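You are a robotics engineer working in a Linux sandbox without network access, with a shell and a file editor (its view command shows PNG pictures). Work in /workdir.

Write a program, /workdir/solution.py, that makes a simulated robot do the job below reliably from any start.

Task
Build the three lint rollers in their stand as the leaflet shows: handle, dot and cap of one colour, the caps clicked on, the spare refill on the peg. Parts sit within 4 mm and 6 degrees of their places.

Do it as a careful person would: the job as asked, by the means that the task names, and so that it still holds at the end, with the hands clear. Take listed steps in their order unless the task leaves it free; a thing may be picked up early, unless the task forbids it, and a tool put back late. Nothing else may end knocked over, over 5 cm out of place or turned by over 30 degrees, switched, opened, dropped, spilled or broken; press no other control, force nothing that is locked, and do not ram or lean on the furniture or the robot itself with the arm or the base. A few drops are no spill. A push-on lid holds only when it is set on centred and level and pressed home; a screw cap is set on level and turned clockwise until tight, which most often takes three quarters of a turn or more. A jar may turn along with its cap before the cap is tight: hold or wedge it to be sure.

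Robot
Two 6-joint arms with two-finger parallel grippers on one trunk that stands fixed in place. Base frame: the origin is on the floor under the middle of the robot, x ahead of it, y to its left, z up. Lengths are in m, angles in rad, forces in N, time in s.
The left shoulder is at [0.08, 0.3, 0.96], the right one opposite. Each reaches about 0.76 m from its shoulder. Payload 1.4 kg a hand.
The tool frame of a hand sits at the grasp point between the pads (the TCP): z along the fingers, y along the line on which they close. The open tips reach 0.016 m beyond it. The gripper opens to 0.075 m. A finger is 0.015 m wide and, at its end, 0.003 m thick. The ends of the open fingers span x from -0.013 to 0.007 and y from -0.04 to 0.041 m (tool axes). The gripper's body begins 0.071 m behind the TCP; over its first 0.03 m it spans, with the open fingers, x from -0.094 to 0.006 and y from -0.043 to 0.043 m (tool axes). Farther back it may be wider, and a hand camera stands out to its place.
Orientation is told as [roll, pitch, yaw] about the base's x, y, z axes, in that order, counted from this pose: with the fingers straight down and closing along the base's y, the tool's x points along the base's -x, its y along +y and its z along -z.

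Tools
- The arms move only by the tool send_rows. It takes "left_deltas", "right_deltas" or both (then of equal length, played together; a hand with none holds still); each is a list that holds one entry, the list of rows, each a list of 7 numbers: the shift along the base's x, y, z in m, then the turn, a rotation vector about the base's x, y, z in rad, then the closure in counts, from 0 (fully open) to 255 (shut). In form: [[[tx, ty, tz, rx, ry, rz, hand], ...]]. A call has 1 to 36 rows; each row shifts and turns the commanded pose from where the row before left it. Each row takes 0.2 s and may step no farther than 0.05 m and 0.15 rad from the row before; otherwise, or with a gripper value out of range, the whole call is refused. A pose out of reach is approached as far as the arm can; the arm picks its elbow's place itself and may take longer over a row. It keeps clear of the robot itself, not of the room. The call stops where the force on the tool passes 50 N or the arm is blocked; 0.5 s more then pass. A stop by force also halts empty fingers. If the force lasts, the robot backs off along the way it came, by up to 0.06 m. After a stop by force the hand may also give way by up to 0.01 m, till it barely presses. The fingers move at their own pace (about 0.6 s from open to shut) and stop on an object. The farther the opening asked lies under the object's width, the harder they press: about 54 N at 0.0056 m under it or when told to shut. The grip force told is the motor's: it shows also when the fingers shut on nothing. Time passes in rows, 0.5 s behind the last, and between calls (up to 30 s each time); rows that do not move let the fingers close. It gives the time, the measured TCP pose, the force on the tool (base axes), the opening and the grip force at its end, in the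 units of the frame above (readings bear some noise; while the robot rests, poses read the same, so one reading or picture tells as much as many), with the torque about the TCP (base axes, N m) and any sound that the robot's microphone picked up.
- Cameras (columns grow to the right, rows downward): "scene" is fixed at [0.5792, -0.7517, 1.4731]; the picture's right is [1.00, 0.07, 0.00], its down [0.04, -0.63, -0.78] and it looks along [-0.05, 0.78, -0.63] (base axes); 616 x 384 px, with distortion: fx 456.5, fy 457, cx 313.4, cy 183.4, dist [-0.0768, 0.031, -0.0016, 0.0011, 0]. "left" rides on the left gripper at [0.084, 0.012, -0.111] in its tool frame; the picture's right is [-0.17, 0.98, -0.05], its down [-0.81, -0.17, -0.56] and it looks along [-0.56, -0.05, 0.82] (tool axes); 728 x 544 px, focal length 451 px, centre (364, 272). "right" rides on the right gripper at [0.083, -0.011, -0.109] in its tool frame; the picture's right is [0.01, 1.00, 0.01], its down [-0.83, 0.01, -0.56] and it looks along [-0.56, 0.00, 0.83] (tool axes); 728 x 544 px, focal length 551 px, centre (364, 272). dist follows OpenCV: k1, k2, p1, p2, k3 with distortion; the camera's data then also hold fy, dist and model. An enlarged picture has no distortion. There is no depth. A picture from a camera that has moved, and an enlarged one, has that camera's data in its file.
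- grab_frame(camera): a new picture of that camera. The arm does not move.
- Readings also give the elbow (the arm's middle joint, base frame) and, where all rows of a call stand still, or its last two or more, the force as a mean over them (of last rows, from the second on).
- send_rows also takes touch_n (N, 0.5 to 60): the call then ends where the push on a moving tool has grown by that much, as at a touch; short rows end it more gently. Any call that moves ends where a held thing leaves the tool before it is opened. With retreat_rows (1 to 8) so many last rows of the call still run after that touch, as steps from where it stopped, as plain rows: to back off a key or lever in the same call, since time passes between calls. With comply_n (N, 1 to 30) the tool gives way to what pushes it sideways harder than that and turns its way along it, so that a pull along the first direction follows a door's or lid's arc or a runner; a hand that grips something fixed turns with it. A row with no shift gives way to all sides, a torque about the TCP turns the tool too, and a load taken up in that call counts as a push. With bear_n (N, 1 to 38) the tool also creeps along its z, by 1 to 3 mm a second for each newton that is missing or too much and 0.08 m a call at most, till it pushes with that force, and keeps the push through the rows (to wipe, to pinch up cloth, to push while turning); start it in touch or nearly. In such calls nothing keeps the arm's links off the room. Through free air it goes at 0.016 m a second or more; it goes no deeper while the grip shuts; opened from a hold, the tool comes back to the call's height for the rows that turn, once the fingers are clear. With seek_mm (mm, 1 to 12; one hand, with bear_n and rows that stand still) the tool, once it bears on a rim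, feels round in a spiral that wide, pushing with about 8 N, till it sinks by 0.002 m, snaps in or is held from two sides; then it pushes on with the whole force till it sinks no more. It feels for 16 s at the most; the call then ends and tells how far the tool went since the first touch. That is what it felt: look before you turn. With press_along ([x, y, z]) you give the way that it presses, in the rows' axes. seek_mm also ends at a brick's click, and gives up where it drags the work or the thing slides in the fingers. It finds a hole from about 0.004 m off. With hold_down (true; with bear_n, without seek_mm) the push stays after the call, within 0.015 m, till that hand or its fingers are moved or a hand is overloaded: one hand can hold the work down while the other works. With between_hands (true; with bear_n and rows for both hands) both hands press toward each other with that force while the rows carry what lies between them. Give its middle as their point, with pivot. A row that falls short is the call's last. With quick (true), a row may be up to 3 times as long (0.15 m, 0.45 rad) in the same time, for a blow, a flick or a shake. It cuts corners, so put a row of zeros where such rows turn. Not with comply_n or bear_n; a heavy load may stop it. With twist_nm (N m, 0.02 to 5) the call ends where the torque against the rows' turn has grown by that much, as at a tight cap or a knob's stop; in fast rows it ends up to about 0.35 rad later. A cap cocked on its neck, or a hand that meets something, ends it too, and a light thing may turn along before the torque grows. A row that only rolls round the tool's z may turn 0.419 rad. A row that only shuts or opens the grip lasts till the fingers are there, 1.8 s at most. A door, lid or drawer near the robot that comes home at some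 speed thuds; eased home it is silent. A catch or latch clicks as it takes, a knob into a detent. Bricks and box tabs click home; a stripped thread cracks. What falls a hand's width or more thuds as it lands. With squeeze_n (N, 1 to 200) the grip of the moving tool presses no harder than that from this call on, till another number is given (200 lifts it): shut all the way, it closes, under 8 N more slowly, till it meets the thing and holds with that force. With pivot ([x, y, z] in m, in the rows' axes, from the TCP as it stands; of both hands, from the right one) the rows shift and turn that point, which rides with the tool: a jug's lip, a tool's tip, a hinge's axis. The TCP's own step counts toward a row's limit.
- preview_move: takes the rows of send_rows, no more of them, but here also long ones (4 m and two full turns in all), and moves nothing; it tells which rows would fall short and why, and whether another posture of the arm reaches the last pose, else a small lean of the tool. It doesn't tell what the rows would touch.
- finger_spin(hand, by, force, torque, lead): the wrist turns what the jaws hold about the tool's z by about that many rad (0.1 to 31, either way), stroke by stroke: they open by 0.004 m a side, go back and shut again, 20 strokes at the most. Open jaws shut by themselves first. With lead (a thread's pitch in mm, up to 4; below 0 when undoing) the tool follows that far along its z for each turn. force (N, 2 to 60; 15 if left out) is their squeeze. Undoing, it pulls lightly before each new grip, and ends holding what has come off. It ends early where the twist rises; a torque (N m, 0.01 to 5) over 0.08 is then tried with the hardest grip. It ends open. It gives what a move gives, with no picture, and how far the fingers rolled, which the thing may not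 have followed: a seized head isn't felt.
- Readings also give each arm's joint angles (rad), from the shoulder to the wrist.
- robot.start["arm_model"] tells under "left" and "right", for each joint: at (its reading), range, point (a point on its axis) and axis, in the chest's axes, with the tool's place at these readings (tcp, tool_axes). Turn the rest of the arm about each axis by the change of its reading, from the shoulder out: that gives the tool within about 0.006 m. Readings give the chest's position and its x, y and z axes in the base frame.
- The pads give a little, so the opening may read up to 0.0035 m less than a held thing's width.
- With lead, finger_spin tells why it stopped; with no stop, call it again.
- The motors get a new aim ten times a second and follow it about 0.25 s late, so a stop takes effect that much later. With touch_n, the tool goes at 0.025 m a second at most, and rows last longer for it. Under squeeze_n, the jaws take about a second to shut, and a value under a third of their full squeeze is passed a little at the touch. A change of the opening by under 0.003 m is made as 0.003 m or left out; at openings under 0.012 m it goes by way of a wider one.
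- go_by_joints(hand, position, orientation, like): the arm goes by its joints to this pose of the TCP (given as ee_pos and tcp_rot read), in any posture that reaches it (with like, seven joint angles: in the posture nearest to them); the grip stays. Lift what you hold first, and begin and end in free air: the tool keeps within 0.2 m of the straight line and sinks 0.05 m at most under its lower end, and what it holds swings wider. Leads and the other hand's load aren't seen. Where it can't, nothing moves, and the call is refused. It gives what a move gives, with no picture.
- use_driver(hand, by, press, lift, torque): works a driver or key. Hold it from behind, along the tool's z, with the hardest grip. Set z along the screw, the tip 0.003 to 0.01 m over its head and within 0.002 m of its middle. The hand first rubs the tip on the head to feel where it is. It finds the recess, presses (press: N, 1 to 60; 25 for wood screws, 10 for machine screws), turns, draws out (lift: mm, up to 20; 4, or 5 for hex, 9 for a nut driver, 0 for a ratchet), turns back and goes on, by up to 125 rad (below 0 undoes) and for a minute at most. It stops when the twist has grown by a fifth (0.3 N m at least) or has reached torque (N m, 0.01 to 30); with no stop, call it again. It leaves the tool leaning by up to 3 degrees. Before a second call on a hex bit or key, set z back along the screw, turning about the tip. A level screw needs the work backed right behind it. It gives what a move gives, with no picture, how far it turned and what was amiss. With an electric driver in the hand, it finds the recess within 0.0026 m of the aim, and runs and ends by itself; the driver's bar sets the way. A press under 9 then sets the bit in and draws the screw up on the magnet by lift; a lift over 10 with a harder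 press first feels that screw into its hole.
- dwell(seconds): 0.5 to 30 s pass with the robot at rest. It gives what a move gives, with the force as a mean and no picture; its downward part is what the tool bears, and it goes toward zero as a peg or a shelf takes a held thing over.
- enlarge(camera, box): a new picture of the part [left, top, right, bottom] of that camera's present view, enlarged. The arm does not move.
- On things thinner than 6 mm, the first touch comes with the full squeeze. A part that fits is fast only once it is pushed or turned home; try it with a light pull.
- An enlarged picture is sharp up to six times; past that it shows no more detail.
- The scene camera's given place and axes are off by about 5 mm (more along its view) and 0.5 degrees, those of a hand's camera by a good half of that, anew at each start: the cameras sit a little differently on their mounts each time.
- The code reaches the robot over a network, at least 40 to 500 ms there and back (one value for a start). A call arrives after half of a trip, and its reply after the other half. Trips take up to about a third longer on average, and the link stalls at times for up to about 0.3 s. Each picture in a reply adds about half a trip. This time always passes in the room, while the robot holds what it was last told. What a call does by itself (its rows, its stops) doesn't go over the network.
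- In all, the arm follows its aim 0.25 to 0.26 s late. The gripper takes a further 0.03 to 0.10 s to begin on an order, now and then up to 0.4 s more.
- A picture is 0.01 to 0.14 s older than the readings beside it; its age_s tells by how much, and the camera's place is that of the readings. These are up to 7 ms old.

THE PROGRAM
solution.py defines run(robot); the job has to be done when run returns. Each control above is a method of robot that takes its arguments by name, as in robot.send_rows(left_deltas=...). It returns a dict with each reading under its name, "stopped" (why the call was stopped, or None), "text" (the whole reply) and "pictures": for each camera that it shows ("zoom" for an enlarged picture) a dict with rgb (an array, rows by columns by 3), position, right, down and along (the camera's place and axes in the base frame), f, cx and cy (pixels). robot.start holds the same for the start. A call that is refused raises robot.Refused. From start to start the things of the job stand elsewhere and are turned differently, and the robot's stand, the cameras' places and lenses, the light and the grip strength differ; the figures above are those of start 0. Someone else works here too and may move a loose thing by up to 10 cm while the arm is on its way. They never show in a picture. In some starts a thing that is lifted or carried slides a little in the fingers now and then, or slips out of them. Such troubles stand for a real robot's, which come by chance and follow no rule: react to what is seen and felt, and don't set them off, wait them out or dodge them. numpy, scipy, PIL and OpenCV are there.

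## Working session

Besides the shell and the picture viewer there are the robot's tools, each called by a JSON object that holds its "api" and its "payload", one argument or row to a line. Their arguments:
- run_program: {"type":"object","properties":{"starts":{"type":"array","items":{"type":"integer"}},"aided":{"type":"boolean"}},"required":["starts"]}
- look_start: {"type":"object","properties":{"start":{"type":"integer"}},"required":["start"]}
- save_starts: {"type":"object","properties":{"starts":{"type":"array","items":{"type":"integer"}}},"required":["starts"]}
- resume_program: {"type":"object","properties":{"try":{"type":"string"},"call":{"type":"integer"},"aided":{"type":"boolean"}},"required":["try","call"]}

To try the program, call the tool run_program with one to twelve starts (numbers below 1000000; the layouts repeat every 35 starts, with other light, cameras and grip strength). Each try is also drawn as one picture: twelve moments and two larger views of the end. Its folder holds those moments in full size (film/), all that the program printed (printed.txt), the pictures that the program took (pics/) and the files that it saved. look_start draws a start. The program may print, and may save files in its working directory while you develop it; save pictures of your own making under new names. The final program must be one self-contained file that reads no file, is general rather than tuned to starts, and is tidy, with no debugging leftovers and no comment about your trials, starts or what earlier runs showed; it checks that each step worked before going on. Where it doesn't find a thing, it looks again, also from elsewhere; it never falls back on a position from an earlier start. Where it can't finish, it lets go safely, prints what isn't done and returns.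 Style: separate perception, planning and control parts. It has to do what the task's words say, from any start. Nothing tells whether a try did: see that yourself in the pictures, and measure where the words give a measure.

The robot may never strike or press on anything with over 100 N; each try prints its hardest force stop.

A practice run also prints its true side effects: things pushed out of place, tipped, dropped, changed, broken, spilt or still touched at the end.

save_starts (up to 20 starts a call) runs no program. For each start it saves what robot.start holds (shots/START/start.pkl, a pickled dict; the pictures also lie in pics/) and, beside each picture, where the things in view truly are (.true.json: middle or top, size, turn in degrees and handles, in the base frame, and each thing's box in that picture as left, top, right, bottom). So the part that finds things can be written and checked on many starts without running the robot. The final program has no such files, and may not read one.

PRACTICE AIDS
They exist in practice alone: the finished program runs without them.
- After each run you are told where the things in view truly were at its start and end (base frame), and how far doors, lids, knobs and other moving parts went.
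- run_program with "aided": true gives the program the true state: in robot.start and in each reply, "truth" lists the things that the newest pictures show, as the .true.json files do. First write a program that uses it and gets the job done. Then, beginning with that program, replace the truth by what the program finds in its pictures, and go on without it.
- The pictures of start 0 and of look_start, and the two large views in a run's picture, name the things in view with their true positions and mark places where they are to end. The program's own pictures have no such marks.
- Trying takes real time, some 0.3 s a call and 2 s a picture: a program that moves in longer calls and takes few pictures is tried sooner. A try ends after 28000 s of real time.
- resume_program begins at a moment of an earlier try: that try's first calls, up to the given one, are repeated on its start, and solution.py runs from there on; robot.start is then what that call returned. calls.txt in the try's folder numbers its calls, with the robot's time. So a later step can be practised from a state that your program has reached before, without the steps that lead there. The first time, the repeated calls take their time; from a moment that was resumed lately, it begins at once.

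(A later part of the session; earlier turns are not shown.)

{"api": "run_program", "payload": {
  "starts": [36,42,43,46,47,49,50,54,72,73,80,86]
}}

```text
start 36: the program ran to its end; ended at 1332 s after 470 calls; force stops 0; side effects: none; picture: runs/021_start36/film.png
truly, at the start (base frame, m): orange roller handle middle [0.554, 0.097, 0.765], turned -89.0 degrees; roller drum middle [0.46, -0.414, 0.791], turned -148.0 degrees; lint refill middle [0.363, -0.514, 0.791], turned 54.0 degrees; teal roller handle middle [0.538, 0.014, 0.767], turned -97.0 degrees; roller drum middle [0.52, -0.379, 0.791], turned 122.0 degrees; lint refill middle [0.491, -0.497, 0.791], turned 22.0 degrees; blue roller handle middle [0.555, 0.16, 0.767], turned -97.0 degrees; roller drum middle [0.622, -0.421, 0.791], turned 176.0 degrees; lint refill middle [0.53, -0.449, 0.791], turned 18.0 degrees; lint refill middle [0.645, -0.454, 0.791], turned -89.0 degrees; orange end cap middle [0.412, -0.309, 0.749], turned -31.0 degrees; teal end cap middle [0.487, -0.072, 0.749], turned -78.0 degrees; blue end cap middle [0.483, -0.144, 0.749], turned -46.0 degrees; folded blue t-shirt middle [0.485, -0.671, 0.765]; folded blue t-shirt middle [0.479, -0.664, 0.745]; label middle [0.604, 0.312, 0.811], turned -97.0 degrees
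truly, at the end (base frame, m): orange roller handle middle [0.583, -0.07, 0.856], turned -81.0 degrees; lint refill middle [0.56, -0.274, 0.802], turned 76.0 degrees; teal roller handle middle [0.575, -0.138, 0.856], turned -74.0 degrees; lint refill middle [0.575, -0.138, 0.9], turned 15.0 degrees; blue roller handle middle [0.567, -0.206, 0.856], turned -104.0 degrees; lint refill middle [0.567, -0.206, 0.9], turned 39.0 degrees; lint refill middle [0.584, -0.069, 0.9], turned -36.0 degrees; orange end cap middle [0.583, -0.07, 0.958], turned -76.0 degrees; teal end cap middle [0.575, -0.138, 0.958], turned -86.0 degrees; blue end cap middle [0.567, -0.206, 0.958], turned -56.0 degrees; label middle [0.604, 0.312, 0.811], turned -97.0 degrees; roller stand middle [0.566, -0.172, 0.769], turned -97.0 degrees; roller parts board middle [0.537, -0.168, 0.751], turned -97.0 degrees; label feeder middle [0.659, 0.306, 0.773], turned -97.0 degrees
All parts are in their places.

start 42: the program ran to its end; ended at 1374 s after 491 calls; force stops 0; side effects: none; picture: runs/021_start42/film.png
truly, at the start (base frame, m): orange roller handle middle [0.532, 0.172, 0.768], turned -89.0 degrees; roller drum middle [0.732, -0.289, 0.786], turned -164.0 degrees; lint refill middle [0.481, -0.331, 0.792], turned 166.0 degrees; teal roller handle middle [0.534, 0.1, 0.768], turned -89.0 degrees; roller drum middle [0.45, -0.423, 0.792], turned 118.0 degrees; lint refill middle [0.544, -0.401, 0.792], turned 76.0 degrees; blue roller handle middle [0.546, 0.234, 0.766], turned -96.0 degrees; roller drum middle [0.618, -0.251, 0.792], turned 106.0 degrees; lint refill middle [0.538, -0.249, 0.792], turned 15.0 degrees; lint refill middle [0.652, -0.352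, 0.792], turned 66.0 degrees; orange end cap middle [0.456, 0.039, 0.751], turned 102.0 degrees; teal end cap middle [0.665, -0.179, 0.751], turned 87.0 degrees; blue end cap middle [0.454, -0.075, 0.751], turned -151.0 degrees; label middle [0.557, 0.407, 0.813], turned -89.0 degrees; folded blue t-shirt middle [0.574, -0.582, 0.767]; folded blue t-shirt middle [0.569, -0.575, 0.747]
truly, at the end (base frame, m): orange roller handle middle [0.59, 0.024, 0.856], turned -73.0 degrees; lint refill middle [0.596, -0.179, 0.803], turned 159.0 degrees; teal roller handle middle [0.591, -0.043, 0.856], turned -85.0 degrees; lint refill middle [0.589, 0.025, 0.9], turned 86.0 degrees; blue roller handle middle [0.593, -0.111, 0.856], turned -129.0 degrees; lint refill middle [0.592, -0.111, 0.9], turned 8.0 degrees; lint refill middle [0.59, -0.043, 0.9], turned 82.0 degrees; orange end cap middle [0.59, 0.024, 0.957], turned 95.0 degrees; teal end cap middle [0.591, -0.043, 0.957], turned 102.0 degrees; blue end cap middle [0.593, -0.111, 0.957], turned -152.0 degrees; label middle [0.557, 0.407, 0.813], turned -89.0 degrees; label feeder middle [0.612, 0.408, 0.775], turned -89.0 degrees
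truly, parts that move: dispatch carton front flap turns from -90 (shut) to 60 (open) degrees: 6 at the start, 6 to 6 on the way, 6 at the end
All parts are in their places.

start 43: the program ran to its end; ended at 1415 s after 450 calls; force stops 0; side effects: none; picture: runs/021_start43/film.png
truly, at the start (base frame, m): orange roller handle middle [0.423, 0.172, 0.773], turned -89.0 degrees; roller drum middle [0.511, -0.345, 0.796], turned -149.0 degrees; lint refill middle [0.55, -0.175, 0.796], turned 174.0 degrees; teal roller handle middle [0.422, 0.243, 0.773], turned -89.0 degrees; roller drum middle [0.565, -0.252, 0.796], turned -40.0 degrees; lint refill middle [0.409, -0.295, 0.796], turned 69.0 degrees; blue roller handle middle [0.43, 0.329, 0.771], turned -77.0 degrees; roller drum middle [0.315, -0.195, 0.796], turned -87.0 degrees; lint refill middle [0.499, -0.244, 0.796], turned -123.0 degrees; lint refill middle [0.427, -0.222, 0.796], turned 127.0 degrees; orange end cap middle [0.357, 0.099, 0.757], turned 25.0 degrees; teal end cap middle [0.571, -0.031, 0.757], turned 104.0 degrees; blue end cap middle [0.383, -0.04, 0.757], turned -132.0 degrees; folded blue t-shirt middle [0.429, -0.494, 0.772]; folded blue t-shirt middle [0.424, -0.488, 0.753]; label middle [0.448, 0.483, 0.819], turned -89.0 degrees
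truly, at the end (base frame, m): orange roller handle middle [0.477, 0.098, 0.859], turned -77.0 degrees; lint refill middle [0.48, 0.032, 0.902], turned -167.0 degrees; teal roller handle middle [0.478, 0.031, 0.859], turned -96.0 degrees; lint refill middle [0.481, -0.101, 0.807], turned 74.0 degrees; blue roller handle middle [0.479, -0.035, 0.859], turned -100.0 degrees; lint refill middle [0.48, -0.035, 0.902], turned -70.0 degrees; lint refill middle [0.478, 0.097, 0.902], turned 156.0 degrees; orange end cap middle [0.477, 0.098, 0.958], turned 17.0 degrees; teal end cap middle [0.478, 0.031, 0.958], turned 81.0 degrees; blue end cap middle [0.479, -0.035, 0.958], turned -125.0 degrees; label middle [0.448, 0.483, 0.819], turned -89.0 degrees; folded blue t-shirt middle [0.429, -0.494, 0.772]; folded blue t-shirt middle [0.424, -0.488, 0.753]; label feeder middle [0.503, 0.484, 0.781], turned -89.0 degrees
All parts are in their places.

start 46: the program ran to its end; ended at 1419 s after 487 calls; force stops 0; side effects: none; picture: runs/021_start46/film.png
truly, at the start (base frame, m): orange roller handle middle [0.4, 0.171, 0.772], turned -83.0 degrees; roller drum middle [0.381, -0.178, 0.795], turned 78.0 degrees; lint refill middle [0.552, -0.338, 0.795], turned 170.0 degrees; teal roller handle middle [0.391, 0.241, 0.772], turned -83.0 degrees; roller drum middle [0.406, -0.263, 0.795], turned -34.0 degrees; lint refill middle [0.646, -0.219, 0.789], turned 84.0 degrees; blue roller handle middle [0.388, 0.319, 0.77], turned -78.0 degrees; roller drum middle [0.526, -0.193, 0.795], turned 88.0 degrees; lint refill middle [0.35, -0.35, 0.795], turned 78.0 degrees; lint refill middle [0.492, -0.317, 0.795], turned 122.0 degrees; orange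 end cap middle [0.361, 0.006, 0.756], turned 136.0 degrees; teal end cap middle [0.331, -0.104, 0.756], turned -144.0 degrees; blue end cap middle [0.364, 0.087, 0.756], turned -136.0 degrees; folded blue t-shirt middle [0.498, -0.492, 0.772]; folded blue t-shirt middle [0.492, -0.486, 0.752]; roller parts board middle [0.439, 0.001, 0.758], turned -83.0 degrees
truly, at the end (base frame, m): orange roller handle middle [0.46, 0.102, 0.857], turned -69.0 degrees; lint refill middle [0.476, -0.03, 0.9], turned -138.0 degrees; teal roller handle middle [0.468, 0.037, 0.857], turned -99.0 degrees; lint refill middle [0.46, 0.102, 0.9], turned 123.0 degrees; blue roller handle middle [0.476, -0.028, 0.857], turned -115.0 degrees; lint refill middle [0.483, -0.093, 0.806], turned -126.0 degrees; lint refill middle [0.467, 0.038, 0.9], turned 135.0 degrees; orange end cap middle [0.46, 0.102, 0.956], turned 159.0 degrees; teal end cap middle [0.468, 0.037, 0.956], turned -121.0 degrees; blue end cap middle [0.476, -0.028, 0.956], turned -143.0 degrees; label middle [0.394, 0.484, 0.818], turned -83.0 degrees; label feeder middle [0.448, 0.49, 0.78], turned -83.0 degrees; folded blue t-shirt middle [0.498, -0.492, 0.772]; folded blue t-shirt middle [0.492, -0.486, 0.752]; lint roller leaflet middle [0.697, 0.286, 0.875], turned -85.0 degrees
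All parts are in their places.

start 47: the program ran to its end; ended at 1362 s after 487 calls; force stops 0; side effects: none; picture: runs/021_start47/film.png
truly, at the start (base frame, m): orange roller handle middle [0.527, 0.087, 0.778], turned -91.0 degrees; roller drum middle [0.652, -0.378, 0.801], turned 33.0 degrees; lint refill middle [0.419, -0.376, 0.801], turned 60.0 degrees; teal roller handle middle [0.529, 0.161, 0.778], turned -91.0 degrees; roller drum middle [0.442, -0.262, 0.801], turned -50.0 degrees; lint refill middle [0.552, -0.288, 0.801], turned -123.0 degrees; blue roller handle middle [0.53, 0.235, 0.778], turned -91.0 degrees; roller drum middle [0.497, -0.378, 0.801], turned -160.0 degrees; lint refill middle [0.589, -0.358, 0.801], turned -33.0 degrees; lint refill middle [0.542, -0.442, 0.801], turned -52.0 degrees; orange end cap middle [0.654, -0.139, 0.76], turned -22.0 degrees; teal end cap middle [0.481, -0.097, 0.76], turned 12.0 degrees; blue end cap middle [0.493, -0.016, 0.76], turned 22.0 degrees; roller parts board middle [0.545, -0.096, 0.762], turned -91.0 degrees; folded blue t-shirt middle [0.559, -0.6, 0.775]; folded blue t-shirt middle [0.552, -0.594, 0.756]
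truly, at the end (base frame, m): orange roller handle middle [0.58, 0.007, 0.867], turned -70.0 degrees; lint refill middle [0.578, -0.2, 0.813], turned 53.0 degrees; teal roller handle middle [0.579, -0.062, 0.867], turned -84.0 degrees; lint refill middle [0.579, -0.131, 0.912], turned -107.0 degrees; blue roller handle middle [0.578, -0.131, 0.867], turned -128.0 degrees; roller drum middle [0.578, -0.063, 0.912], turned -143.0 degrees; lint refill middle [0.578, -0.062, 0.912], turned -32.0 degrees; lint refill middle [0.581, 0.008, 0.912], turned -28.0 degrees; orange end cap middle [0.58, 0.007, 0.971], turned 30.0 degrees; teal end cap middle [0.579, -0.062, 0.971], turned 19.0 degrees; blue end cap middle [0.578, -0.131, 0.971], turned 6.0 degrees; label middle [0.564, 0.388, 0.822], turned -91.0 degrees; label feeder middle [0.619, 0.387, 0.784], turned -91.0 degrees; roller stand middle [0.574, -0.097, 0.78], turned -91.0 degrees; roller parts board middle [0.545, -0.096, 0.762], turned -91.0 degrees
All parts are in their places.

start 49: the program ran to its end; ended at 1402 s after 448 calls; force stops 0; side effects: none; picture: runs/021_start49/film.png
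truly, at the start (base frame, m): orange roller handle middle [0.425, 0.284, 0.76], turned -90.0 degrees; roller drum middle [0.332, -0.219, 0.783], turned 22.0 degrees; lint refill middle [0.427, -0.369, 0.783], turned -108.0 degrees; teal roller handle middle [0.426, 0.144, 0.76], turned -90.0 degrees; roller drum middle [0.412, -0.292, 0.783], turned 87.0 degrees; lint refill middle [0.32, -0.365, 0.783], turned -100.0 degrees; blue roller handle middle [0.425, 0.214, 0.76], turned -90.0 degrees; roller drum middle [0.342, -0.265, 0.783], turned -24.0 degrees; lint refill middle [0.472, -0.276, 0.783], turned -55.0 degrees; lint refill middle [0.553, -0.366, 0.783], turned 126.0 degrees; orange end cap middle [0.354, 0.084, 0.744], turned -123.0 degrees; teal end cap middle [0.575, -0.073, 0.744], turned 121.0 degrees; blue end cap middle [0.348, -0.036, 0.744], turned 33.0 degrees; folded blue t-shirt middle [0.488, -0.523, 0.76]; folded blue t-shirt middle [0.482, -0.517, 0.74]; roller parts board middle [0.447, -0.029, 0.746], turned -90.0 degrees
truly, at the end (base frame, m): orange roller handle middle [0.478, 0.07, 0.845], turned -76.0 degrees; lint refill middle [0.48, -0.126, 0.794], turned 44.0 degrees; teal roller handle middle [0.479, 0.004, 0.845], turned -88.0 degrees; lint refill middle [0.479, -0.062, 0.888], turned -72.0 degrees; blue roller handle middle [0.48, -0.061, 0.845], turned -104.0 degrees; lint refill middle [0.479, 0.004, 0.888], turned 30.0 degrees; lint refill middle [0.477, 0.07, 0.888], turned -168.0 degrees; orange end cap middle [0.478, 0.07, 0.943], turned -132.0 degrees; teal end cap middle [0.479, 0.004, 0.943], turned 106.0 degrees; blue end cap middle [0.48, -0.061, 0.943], turned 26.0 degrees; label middle [0.453, 0.456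, 0.806], turned -90.0 degrees; label feeder middle [0.508, 0.457, 0.768], turned -90.0 degrees; folded blue t-shirt middle [0.488, -0.523, 0.76]; folded blue t-shirt middle [0.482, -0.517, 0.74]
All parts are in their places.

start 50: the program ran to its end; ended at 1475 s after 475 calls; force stops 0; side effects: none; picture: runs/021_start50/film.png
truly, at the start (base frame, m): orange roller handle middle [0.485, 0.241, 0.765], turned -84.0 degrees; roller drum middle [0.605, -0.345, 0.789], turned -125.0 degrees; lint refill middle [0.475, -0.235, 0.789], turned 93.0 degrees; teal roller handle middle [0.493, 0.168, 0.765], turned -84.0 degrees; roller drum middle [0.732, -0.258, 0.783], turned -1.0 degrees; lint refill middle [0.531, -0.279, 0.789], turned -126.0 degrees; blue roller handle middle [0.477, 0.314, 0.765], turned -84.0 degrees; roller drum middle [0.668, -0.327, 0.789], turned 97.0 degrees; lint refill middle [0.58, -0.236, 0.789], turned 39.0 degrees; lint refill middle [0.482, -0.342, 0.789], turned -23.0 degrees; orange end cap middle [0.714, -0.147, 0.745], turned 89.0 degrees; teal end cap middle [0.448, -0.026, 0.748], turned -152.0 degrees; blue end cap middle [0.448, 0.06, 0.748], turned -96.0 degrees; roller parts board middle [0.532, -0.011, 0.75], turned -84.0 degrees; folded blue t-shirt middle [0.632, -0.511, 0.763]; folded blue t-shirt middle [0.624, -0.508, 0.743]
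truly, at the end (base frame, m): orange roller handle middle [0.556, 0.096, 0.854], turned -73.0 degrees; lint refill middle [0.556, 0.096, 0.899], turned 129.0 degrees; teal roller handle middle [0.563, 0.027, 0.854], turned -76.0 degrees; lint refill middle [0.561, 0.027, 0.899], turned -131.0 degrees; blue roller handle middle [0.571, -0.041, 0.854], turned -123.0 degrees; lint refill middle [0.571, -0.04, 0.899], turned 63.0 degrees; lint refill middle [0.578, -0.109, 0.801], turned 88.0 degrees; orange end cap middle [0.556, 0.096, 0.957], turned 112.0 degrees; teal end cap middle [0.563, 0.027, 0.957], turned -145.0 degrees; blue end cap middle [0.571, -0.041, 0.957], turned -104.0 degrees; label middle [0.491, 0.472, 0.809], turned -84.0 degrees; label feeder middle [0.546, 0.478, 0.771], turned -84.0 degrees
All parts are in their places.

start 54: the program ran to its end; ended at 1452 s after 510 calls; force stops 0; side effects: none; picture: runs/021_start54/film.png
truly, at the start (base frame, m): orange roller handle middle [0.533, 0.138, 0.764], turned -94.0 degrees; roller drum middle [0.491, -0.326, 0.788], turned -121.0 degrees; lint refill middle [0.388, -0.428, 0.788], turned 164.0 degrees; teal roller handle middle [0.528, 0.063, 0.764], turned -94.0 degrees; roller drum middle [0.655, -0.361, 0.788], turned 130.0 degrees; lint refill middle [0.474, -0.46, 0.788], turned -56.0 degrees; blue roller handle middle [0.55, 0.199, 0.762], turned -103.0 degrees; roller drum middle [0.666, -0.448, 0.788], turned -171.0 degrees; lint refill middle [0.56, -0.442, 0.788], turned -80.0 degrees; lint refill middle [0.6, -0.333, 0.788], turned 55.0 degrees; orange end cap middle [0.472, -0.142, 0.746], turned 103.0 degrees; teal end cap middle [0.461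, -0.083, 0.746], turned 89.0 degrees; blue end cap middle [0.46, 0.004, 0.746], turned 86.0 degrees; folded blue t-shirt middle [0.479, -0.614, 0.761]; folded blue t-shirt middle [0.473, -0.608, 0.742]; label middle [0.58, 0.362, 0.808], turned -94.0 degrees
truly, at the end (base frame, m): orange roller handle middle [0.577, -0.02, 0.854], turned -66.0 degrees; roller drum middle [0.572, -0.089, 0.899], turned -61.0 degrees; lint refill middle [0.565, -0.228, 0.8], turned 162.0 degrees; teal roller handle middle [0.573, -0.089, 0.854], turned -87.0 degrees; roller drum middle [0.567, -0.159, 0.899], turned 166.0 degrees; lint refill middle [0.567, -0.159, 0.899], turned -49.0 degrees; blue roller handle middle [0.568, -0.159, 0.854], turned -133.0 degrees; roller drum middle [0.577, -0.019, 0.899], turned -117.0 degrees; lint refill middle [0.572, -0.09, 0.899], turned -69.0 degrees; lint refill middle [0.577, -0.019, 0.899], turned 94.0 degrees; orange end cap middle [0.577, -0.02, 0.958], turned 148.0 degrees; teal end cap middle [0.573, -0.089, 0.958], turned 76.0 degrees; blue end cap middle [0.568, -0.159, 0.958], turned 71.0 degrees; label middle [0.58, 0.362, 0.808], turned -94.0 degrees; label feeder middle [0.634, 0.358, 0.77], turned -94.0 degrees; roller stand middle [0.566, -0.123, 0.766], turned -94.0 degrees
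the middle drum: the drum has slid in the fingers
the middle cap: a cap is no longer where it was
All parts are in their places.

start 72: the program ran to its end; ended at 1517 s after 487 calls; force stops 0; side effects: none; picture: runs/021_start72/film.png
truly, at the start (base frame, m): orange roller handle middle [0.437, 0.194, 0.761], turned -84.0 degrees; roller drum middle [0.386, -0.405, 0.787], turned 8.0 degrees; lint refill middle [0.325, -0.412, 0.787], turned -23.0 degrees; teal roller handle middle [0.435, 0.111, 0.763], turned -91.0 degrees; roller drum middle [0.661, -0.274, 0.75], turned -92.0 degrees; lint refill middle [0.62, -0.395, 0.783], turned 89.0 degrees; blue roller handle middle [0.44, 0.267, 0.761], turned -83.0 degrees; roller drum middle [0.377, -0.351, 0.787], turned -109.0 degrees; lint refill middle [0.46, -0.357, 0.787], turned -145.0 degrees; lint refill middle [0.547, -0.358, 0.787], turned 100.0 degrees; orange end cap middle [0.403, 0.02, 0.746], turned -137.0 degrees; teal end cap middle [0.367, -0.077, 0.746], turned 139.0 degrees; blue end cap middle [0.587, -0.125, 0.746], turned -26.0 degrees; roller stand middle [0.48, -0.07, 0.765], turned -91.0 degrees; roller parts board middle [0.451, -0.07, 0.748], turned -91.0 degrees; label middle [0.473, 0.415, 0.808], turned -91.0 degrees
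truly, at the end (base frame, m): orange roller handle middle [0.486, 0.032, 0.851], turned -157.0 degrees; lint refill middle [0.483, -0.172, 0.798], turned -7.0 degrees; teal roller handle middle [0.484, -0.036, 0.851], turned -94.0 degrees; lint refill middle [0.485, -0.035, 0.896], turned 112.0 degrees; blue roller handle middle [0.483, -0.104, 0.851], turned -136.0 degrees; lint refill middle [0.484, -0.104, 0.896], turned -85.0 degrees; lint refill middle [0.485, 0.033, 0.896], turned 147.0 degrees; orange end cap middle [0.486, 0.032, 0.953], turned -159.0 degrees; teal end cap middle [0.484, -0.036, 0.953], turned 177.0 degrees; blue end cap middle [0.483, -0.104, 0.953], turned -33.0 degrees; label middle [0.473, 0.415, 0.808], turned -91.0 degrees; label feeder middle [0.528, 0.414, 0.77], turned -91.0 degrees; roller stand middle [0.479, -0.07, 0.765], turned -91.0 degrees; roller parts board middle [0.451, -0.07, 0.748], turned -91.0 degrees; folded blue t-shirt middle [0.435, -0.578, 0.761]
All parts are in their places.

start 73: the program ran to its end; ended at 1939 s after 586 calls; force stops 0; side effects: none; picture: runs/021_start73/film.png
truly, at the start (base frame, m): orange roller handle middle [0.565, 0.314, 0.768], turned -90.0 degrees; roller drum middle [0.659, -0.215, 0.791], turned -54.0 degrees; lint refill middle [0.437, -0.261, 0.791], turned -38.0 degrees; teal roller handle middle [0.565, 0.242, 0.768], turned -90.0 degrees; roller drum middle [0.544, -0.245, 0.791], turned -76.0 degrees; lint refill middle [0.615, -0.246, 0.791], turned 53.0 degrees; blue roller handle middle [0.566, 0.387, 0.768], turned -90.0 degrees; roller drum middle [0.574, -0.187, 0.791], turned 155.0 degrees; lint refill middle [0.47, -0.186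, 0.791], turned -120.0 degrees; lint refill middle [0.723, -0.241, 0.791], turned -178.0 degrees; orange end cap middle [0.697, -0.023, 0.751], turned 100.0 degrees; teal end cap middle [0.494, 0.19, 0.751], turned 7.0 degrees; blue end cap middle [0.501, 0.061, 0.751], turned 180.0 degrees; roller parts board middle [0.583, 0.063, 0.753], turned -90.0 degrees; folded blue t-shirt middle [0.623, -0.433, 0.766]; roller stand middle [0.612, 0.063, 0.77], turned -90.0 degrees
truly, at the end (base frame, m): orange roller handle middle [0.618, 0.164, 0.855], turned -115.0 degrees; lint refill middle [0.618, 0.096, 0.899], turned -7.0 degrees; teal roller handle middle [0.618, 0.096, 0.855], turned -117.0 degrees; lint refill middle [0.618, 0.029, 0.899], turned 73.0 degrees; blue roller handle middle [0.617, 0.029, 0.855], turned -113.0 degrees; lint refill middle [0.617, 0.164, 0.899], turned -83.0 degrees; lint refill middle [0.615, -0.039, 0.803], turned -155.0 degrees; orange end cap middle [0.618, 0.164, 0.956], turned 139.0 degrees; teal end cap middle [0.618, 0.096, 0.956], turned -35.0 degrees; blue end cap middle [0.617, 0.029, 0.956], turned -178.0 degrees; folded blue t-shirt middle [0.623, -0.433, 0.766]
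All parts are in their places.

start 80: the program ran to its end; ended at 1495 s after 517 calls; force stops 0; side effects: none; picture: runs/021_start80/film.png
truly, at the start (base frame, m): orange roller handle middle [0.566, 0.074, 0.778], turned -94.0 degrees; roller drum middle [0.513, -0.349, 0.801], turned 113.0 degrees; lint refill middle [0.519, -0.272, 0.801], turned 44.0 degrees; teal roller handle middle [0.571, 0.146, 0.778], turned -94.0 degrees; roller drum middle [0.633, -0.282, 0.801], turned 67.0 degrees; lint refill middle [0.466, -0.427, 0.801], turned -129.0 degrees; blue roller handle middle [0.576, 0.217, 0.778], turned -94.0 degrees; roller drum middle [0.719, -0.466, 0.795], turned 78.0 degrees; lint refill middle [0.586, -0.415, 0.801], turned 53.0 degrees; lint refill middle [0.731, -0.326, 0.798], turned 79.0 degrees; orange end cap middle [0.721, -0.191, 0.76], turned -64.0 degrees; teal end cap middle [0.475, -0.105, 0.761], turned 7.0 degrees; blue end cap middle [0.477, 0.029, 0.761], turned 18.0 degrees; folded blue t-shirt middle [0.533, -0.597, 0.777]; folded blue t-shirt middle [0.527, -0.592, 0.757]; roller parts board middle [0.573, -0.103, 0.763], turned -94.0 degrees
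truly, at the end (base frame, m): orange roller handle middle [0.615, -0.005, 0.864], turned -109.0 degrees; lint refill middle [0.604, -0.138, 0.908], turned 90.0 degrees; teal roller handle middle [0.61, -0.072, 0.864], turned -75.0 degrees; lint refill middle [0.6, -0.205, 0.812], turned -40.0 degrees; blue roller handle middle [0.604, -0.138, 0.864], turned -111.0 degrees; roller drum middle [0.614, -0.006, 0.908], turned 110.0 degrees; lint refill middle [0.613, -0.006, 0.908], turned 112.0 degrees; lint refill middle [0.609, -0.072, 0.908], turned 107.0 degrees; orange end cap middle [0.615, -0.005, 0.964], turned -55.0 degrees; teal end cap middle [0.61, -0.072, 0.964], turned 29.0 degrees; blue end cap middle [0.604, -0.138, 0.964], turned 3.0 degrees; label middle [0.619, 0.38, 0.823], turned -94.0 degrees
All parts are in their places.

start 86: the program ran to its end; ended at 1329 s after 463 calls; force stops 0; side effects: none; picture: runs/021_start86/film.png
truly, at the start (base frame, m): orange roller handle middle [0.557, 0.147, 0.766], turned -95.0 degrees; roller drum middle [0.406, -0.262, 0.789], turned 114.0 degrees; lint refill middle [0.661, -0.332, 0.789], turned -33.0 degrees; teal roller handle middle [0.551, 0.075, 0.766], turned -95.0 degrees; roller drum middle [0.411, -0.414, 0.789], turned -10.0 degrees; lint refill middle [0.537, -0.284, 0.789], turned 122.0 degrees; blue roller handle middle [0.563, 0.218, 0.766], turned -95.0 degrees; roller drum middle [0.603, -0.291, 0.789], turned 120.0 degrees; lint refill middle [0.499, -0.377, 0.789], turned -90.0 degrees; lint refill middle [0.573, -0.371, 0.789], turned 164.0 degrees; orange end cap middle [0.465, -0.094, 0.749], turned 71.0 degrees; teal end cap middle [0.461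, -0.009, 0.749], turned -12.0 degrees; blue end cap middle [0.45, -0.205, 0.749], turned -72.0 degrees; folded blue t-shirt middle [0.505, -0.607, 0.765]; folded blue t-shirt middle [0.501, -0.599, 0.745]; roller parts board middle [0.556, -0.102, 0.751], turned -95.0 degrees
truly, at the end (base frame, m): orange roller handle middle [0.597, -0.005, 0.853], turned -98.0 degrees; roller drum middle [0.597, -0.006, 0.896], turned 145.0 degrees; lint refill middle [0.593, -0.072, 0.896], turned 1.0 degrees; teal roller handle middle [0.592, -0.072, 0.853], turned -68.0 degrees; lint refill middle [0.597, -0.006, 0.896], turned 179.0 degrees; blue roller handle middle [0.586, -0.139, 0.853], turned -112.0 degrees; lint refill middle [0.581, -0.205, 0.801], turned -58.0 degrees; lint refill middle [0.586, -0.139, 0.896], turned -172.0 degrees; orange end cap middle [0.597, -0.005, 0.953], turned 94.0 degrees; teal end cap middle [0.592, -0.072, 0.953], turned -12.0 degrees; blue end cap middle [0.586, -0.139, 0.953], turned -35.0 degrees; label middle [0.607, 0.38, 0.811], turned -95.0 degrees
All parts are in their places.
```

```bash
cd /workdir; ls runs/021_start54; head -c 600 runs/021_start54/calls.txt; for d in runs/021_*; do echo $d $(grep -c -i snap $d/calls.txt); done
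```

```text
calls.txt
film
film.png
pics
printed.txt
solution.py
1 5.3 s send_rows
2 9.4 s send_rows
3 9.6 s grab_frame
4 15.1 s send_rows
5 20.4 s send_rows
6 20.6 s grab_frame
7 26.2 s send_rows
8 32.9 s send_rows
9 33.1 s grab_frame
10 37.8 s send_rows
11 38.0 s grab_frame
12 44.9 s send_rows
13 45.1 s grab_frame
14 53.0 s send_rows
15 53.2 s grab_frame
16 59.7 s send_rows
17 59.9 s grab_frame
18 66.4 s send_rows
19 66.6 s grab_frame
20 74.3 s send_rows
21 74.5 s grab_frame
22 82.2 s send_rows
23 86.9 s send_rows
24 87.1 s grab_frame
25 92.8 s send_rows
26 93.0 s grab_frame
27 98.6 s send_rows
28 98.7 s grab_frame
29 106.9 s send_rows
30 108.0 s send_rowruns/021_start36 0
runs/021_start42 0
runs/021_start43 0
runs/021_start46 0
runs/021_start47 0
runs/021_start49 0
runs/021_start50 0
runs/021_start54 0
runs/021_start72 0
runs/021_start73 0
runs/021_start80 0
runs/021_start86 0
```

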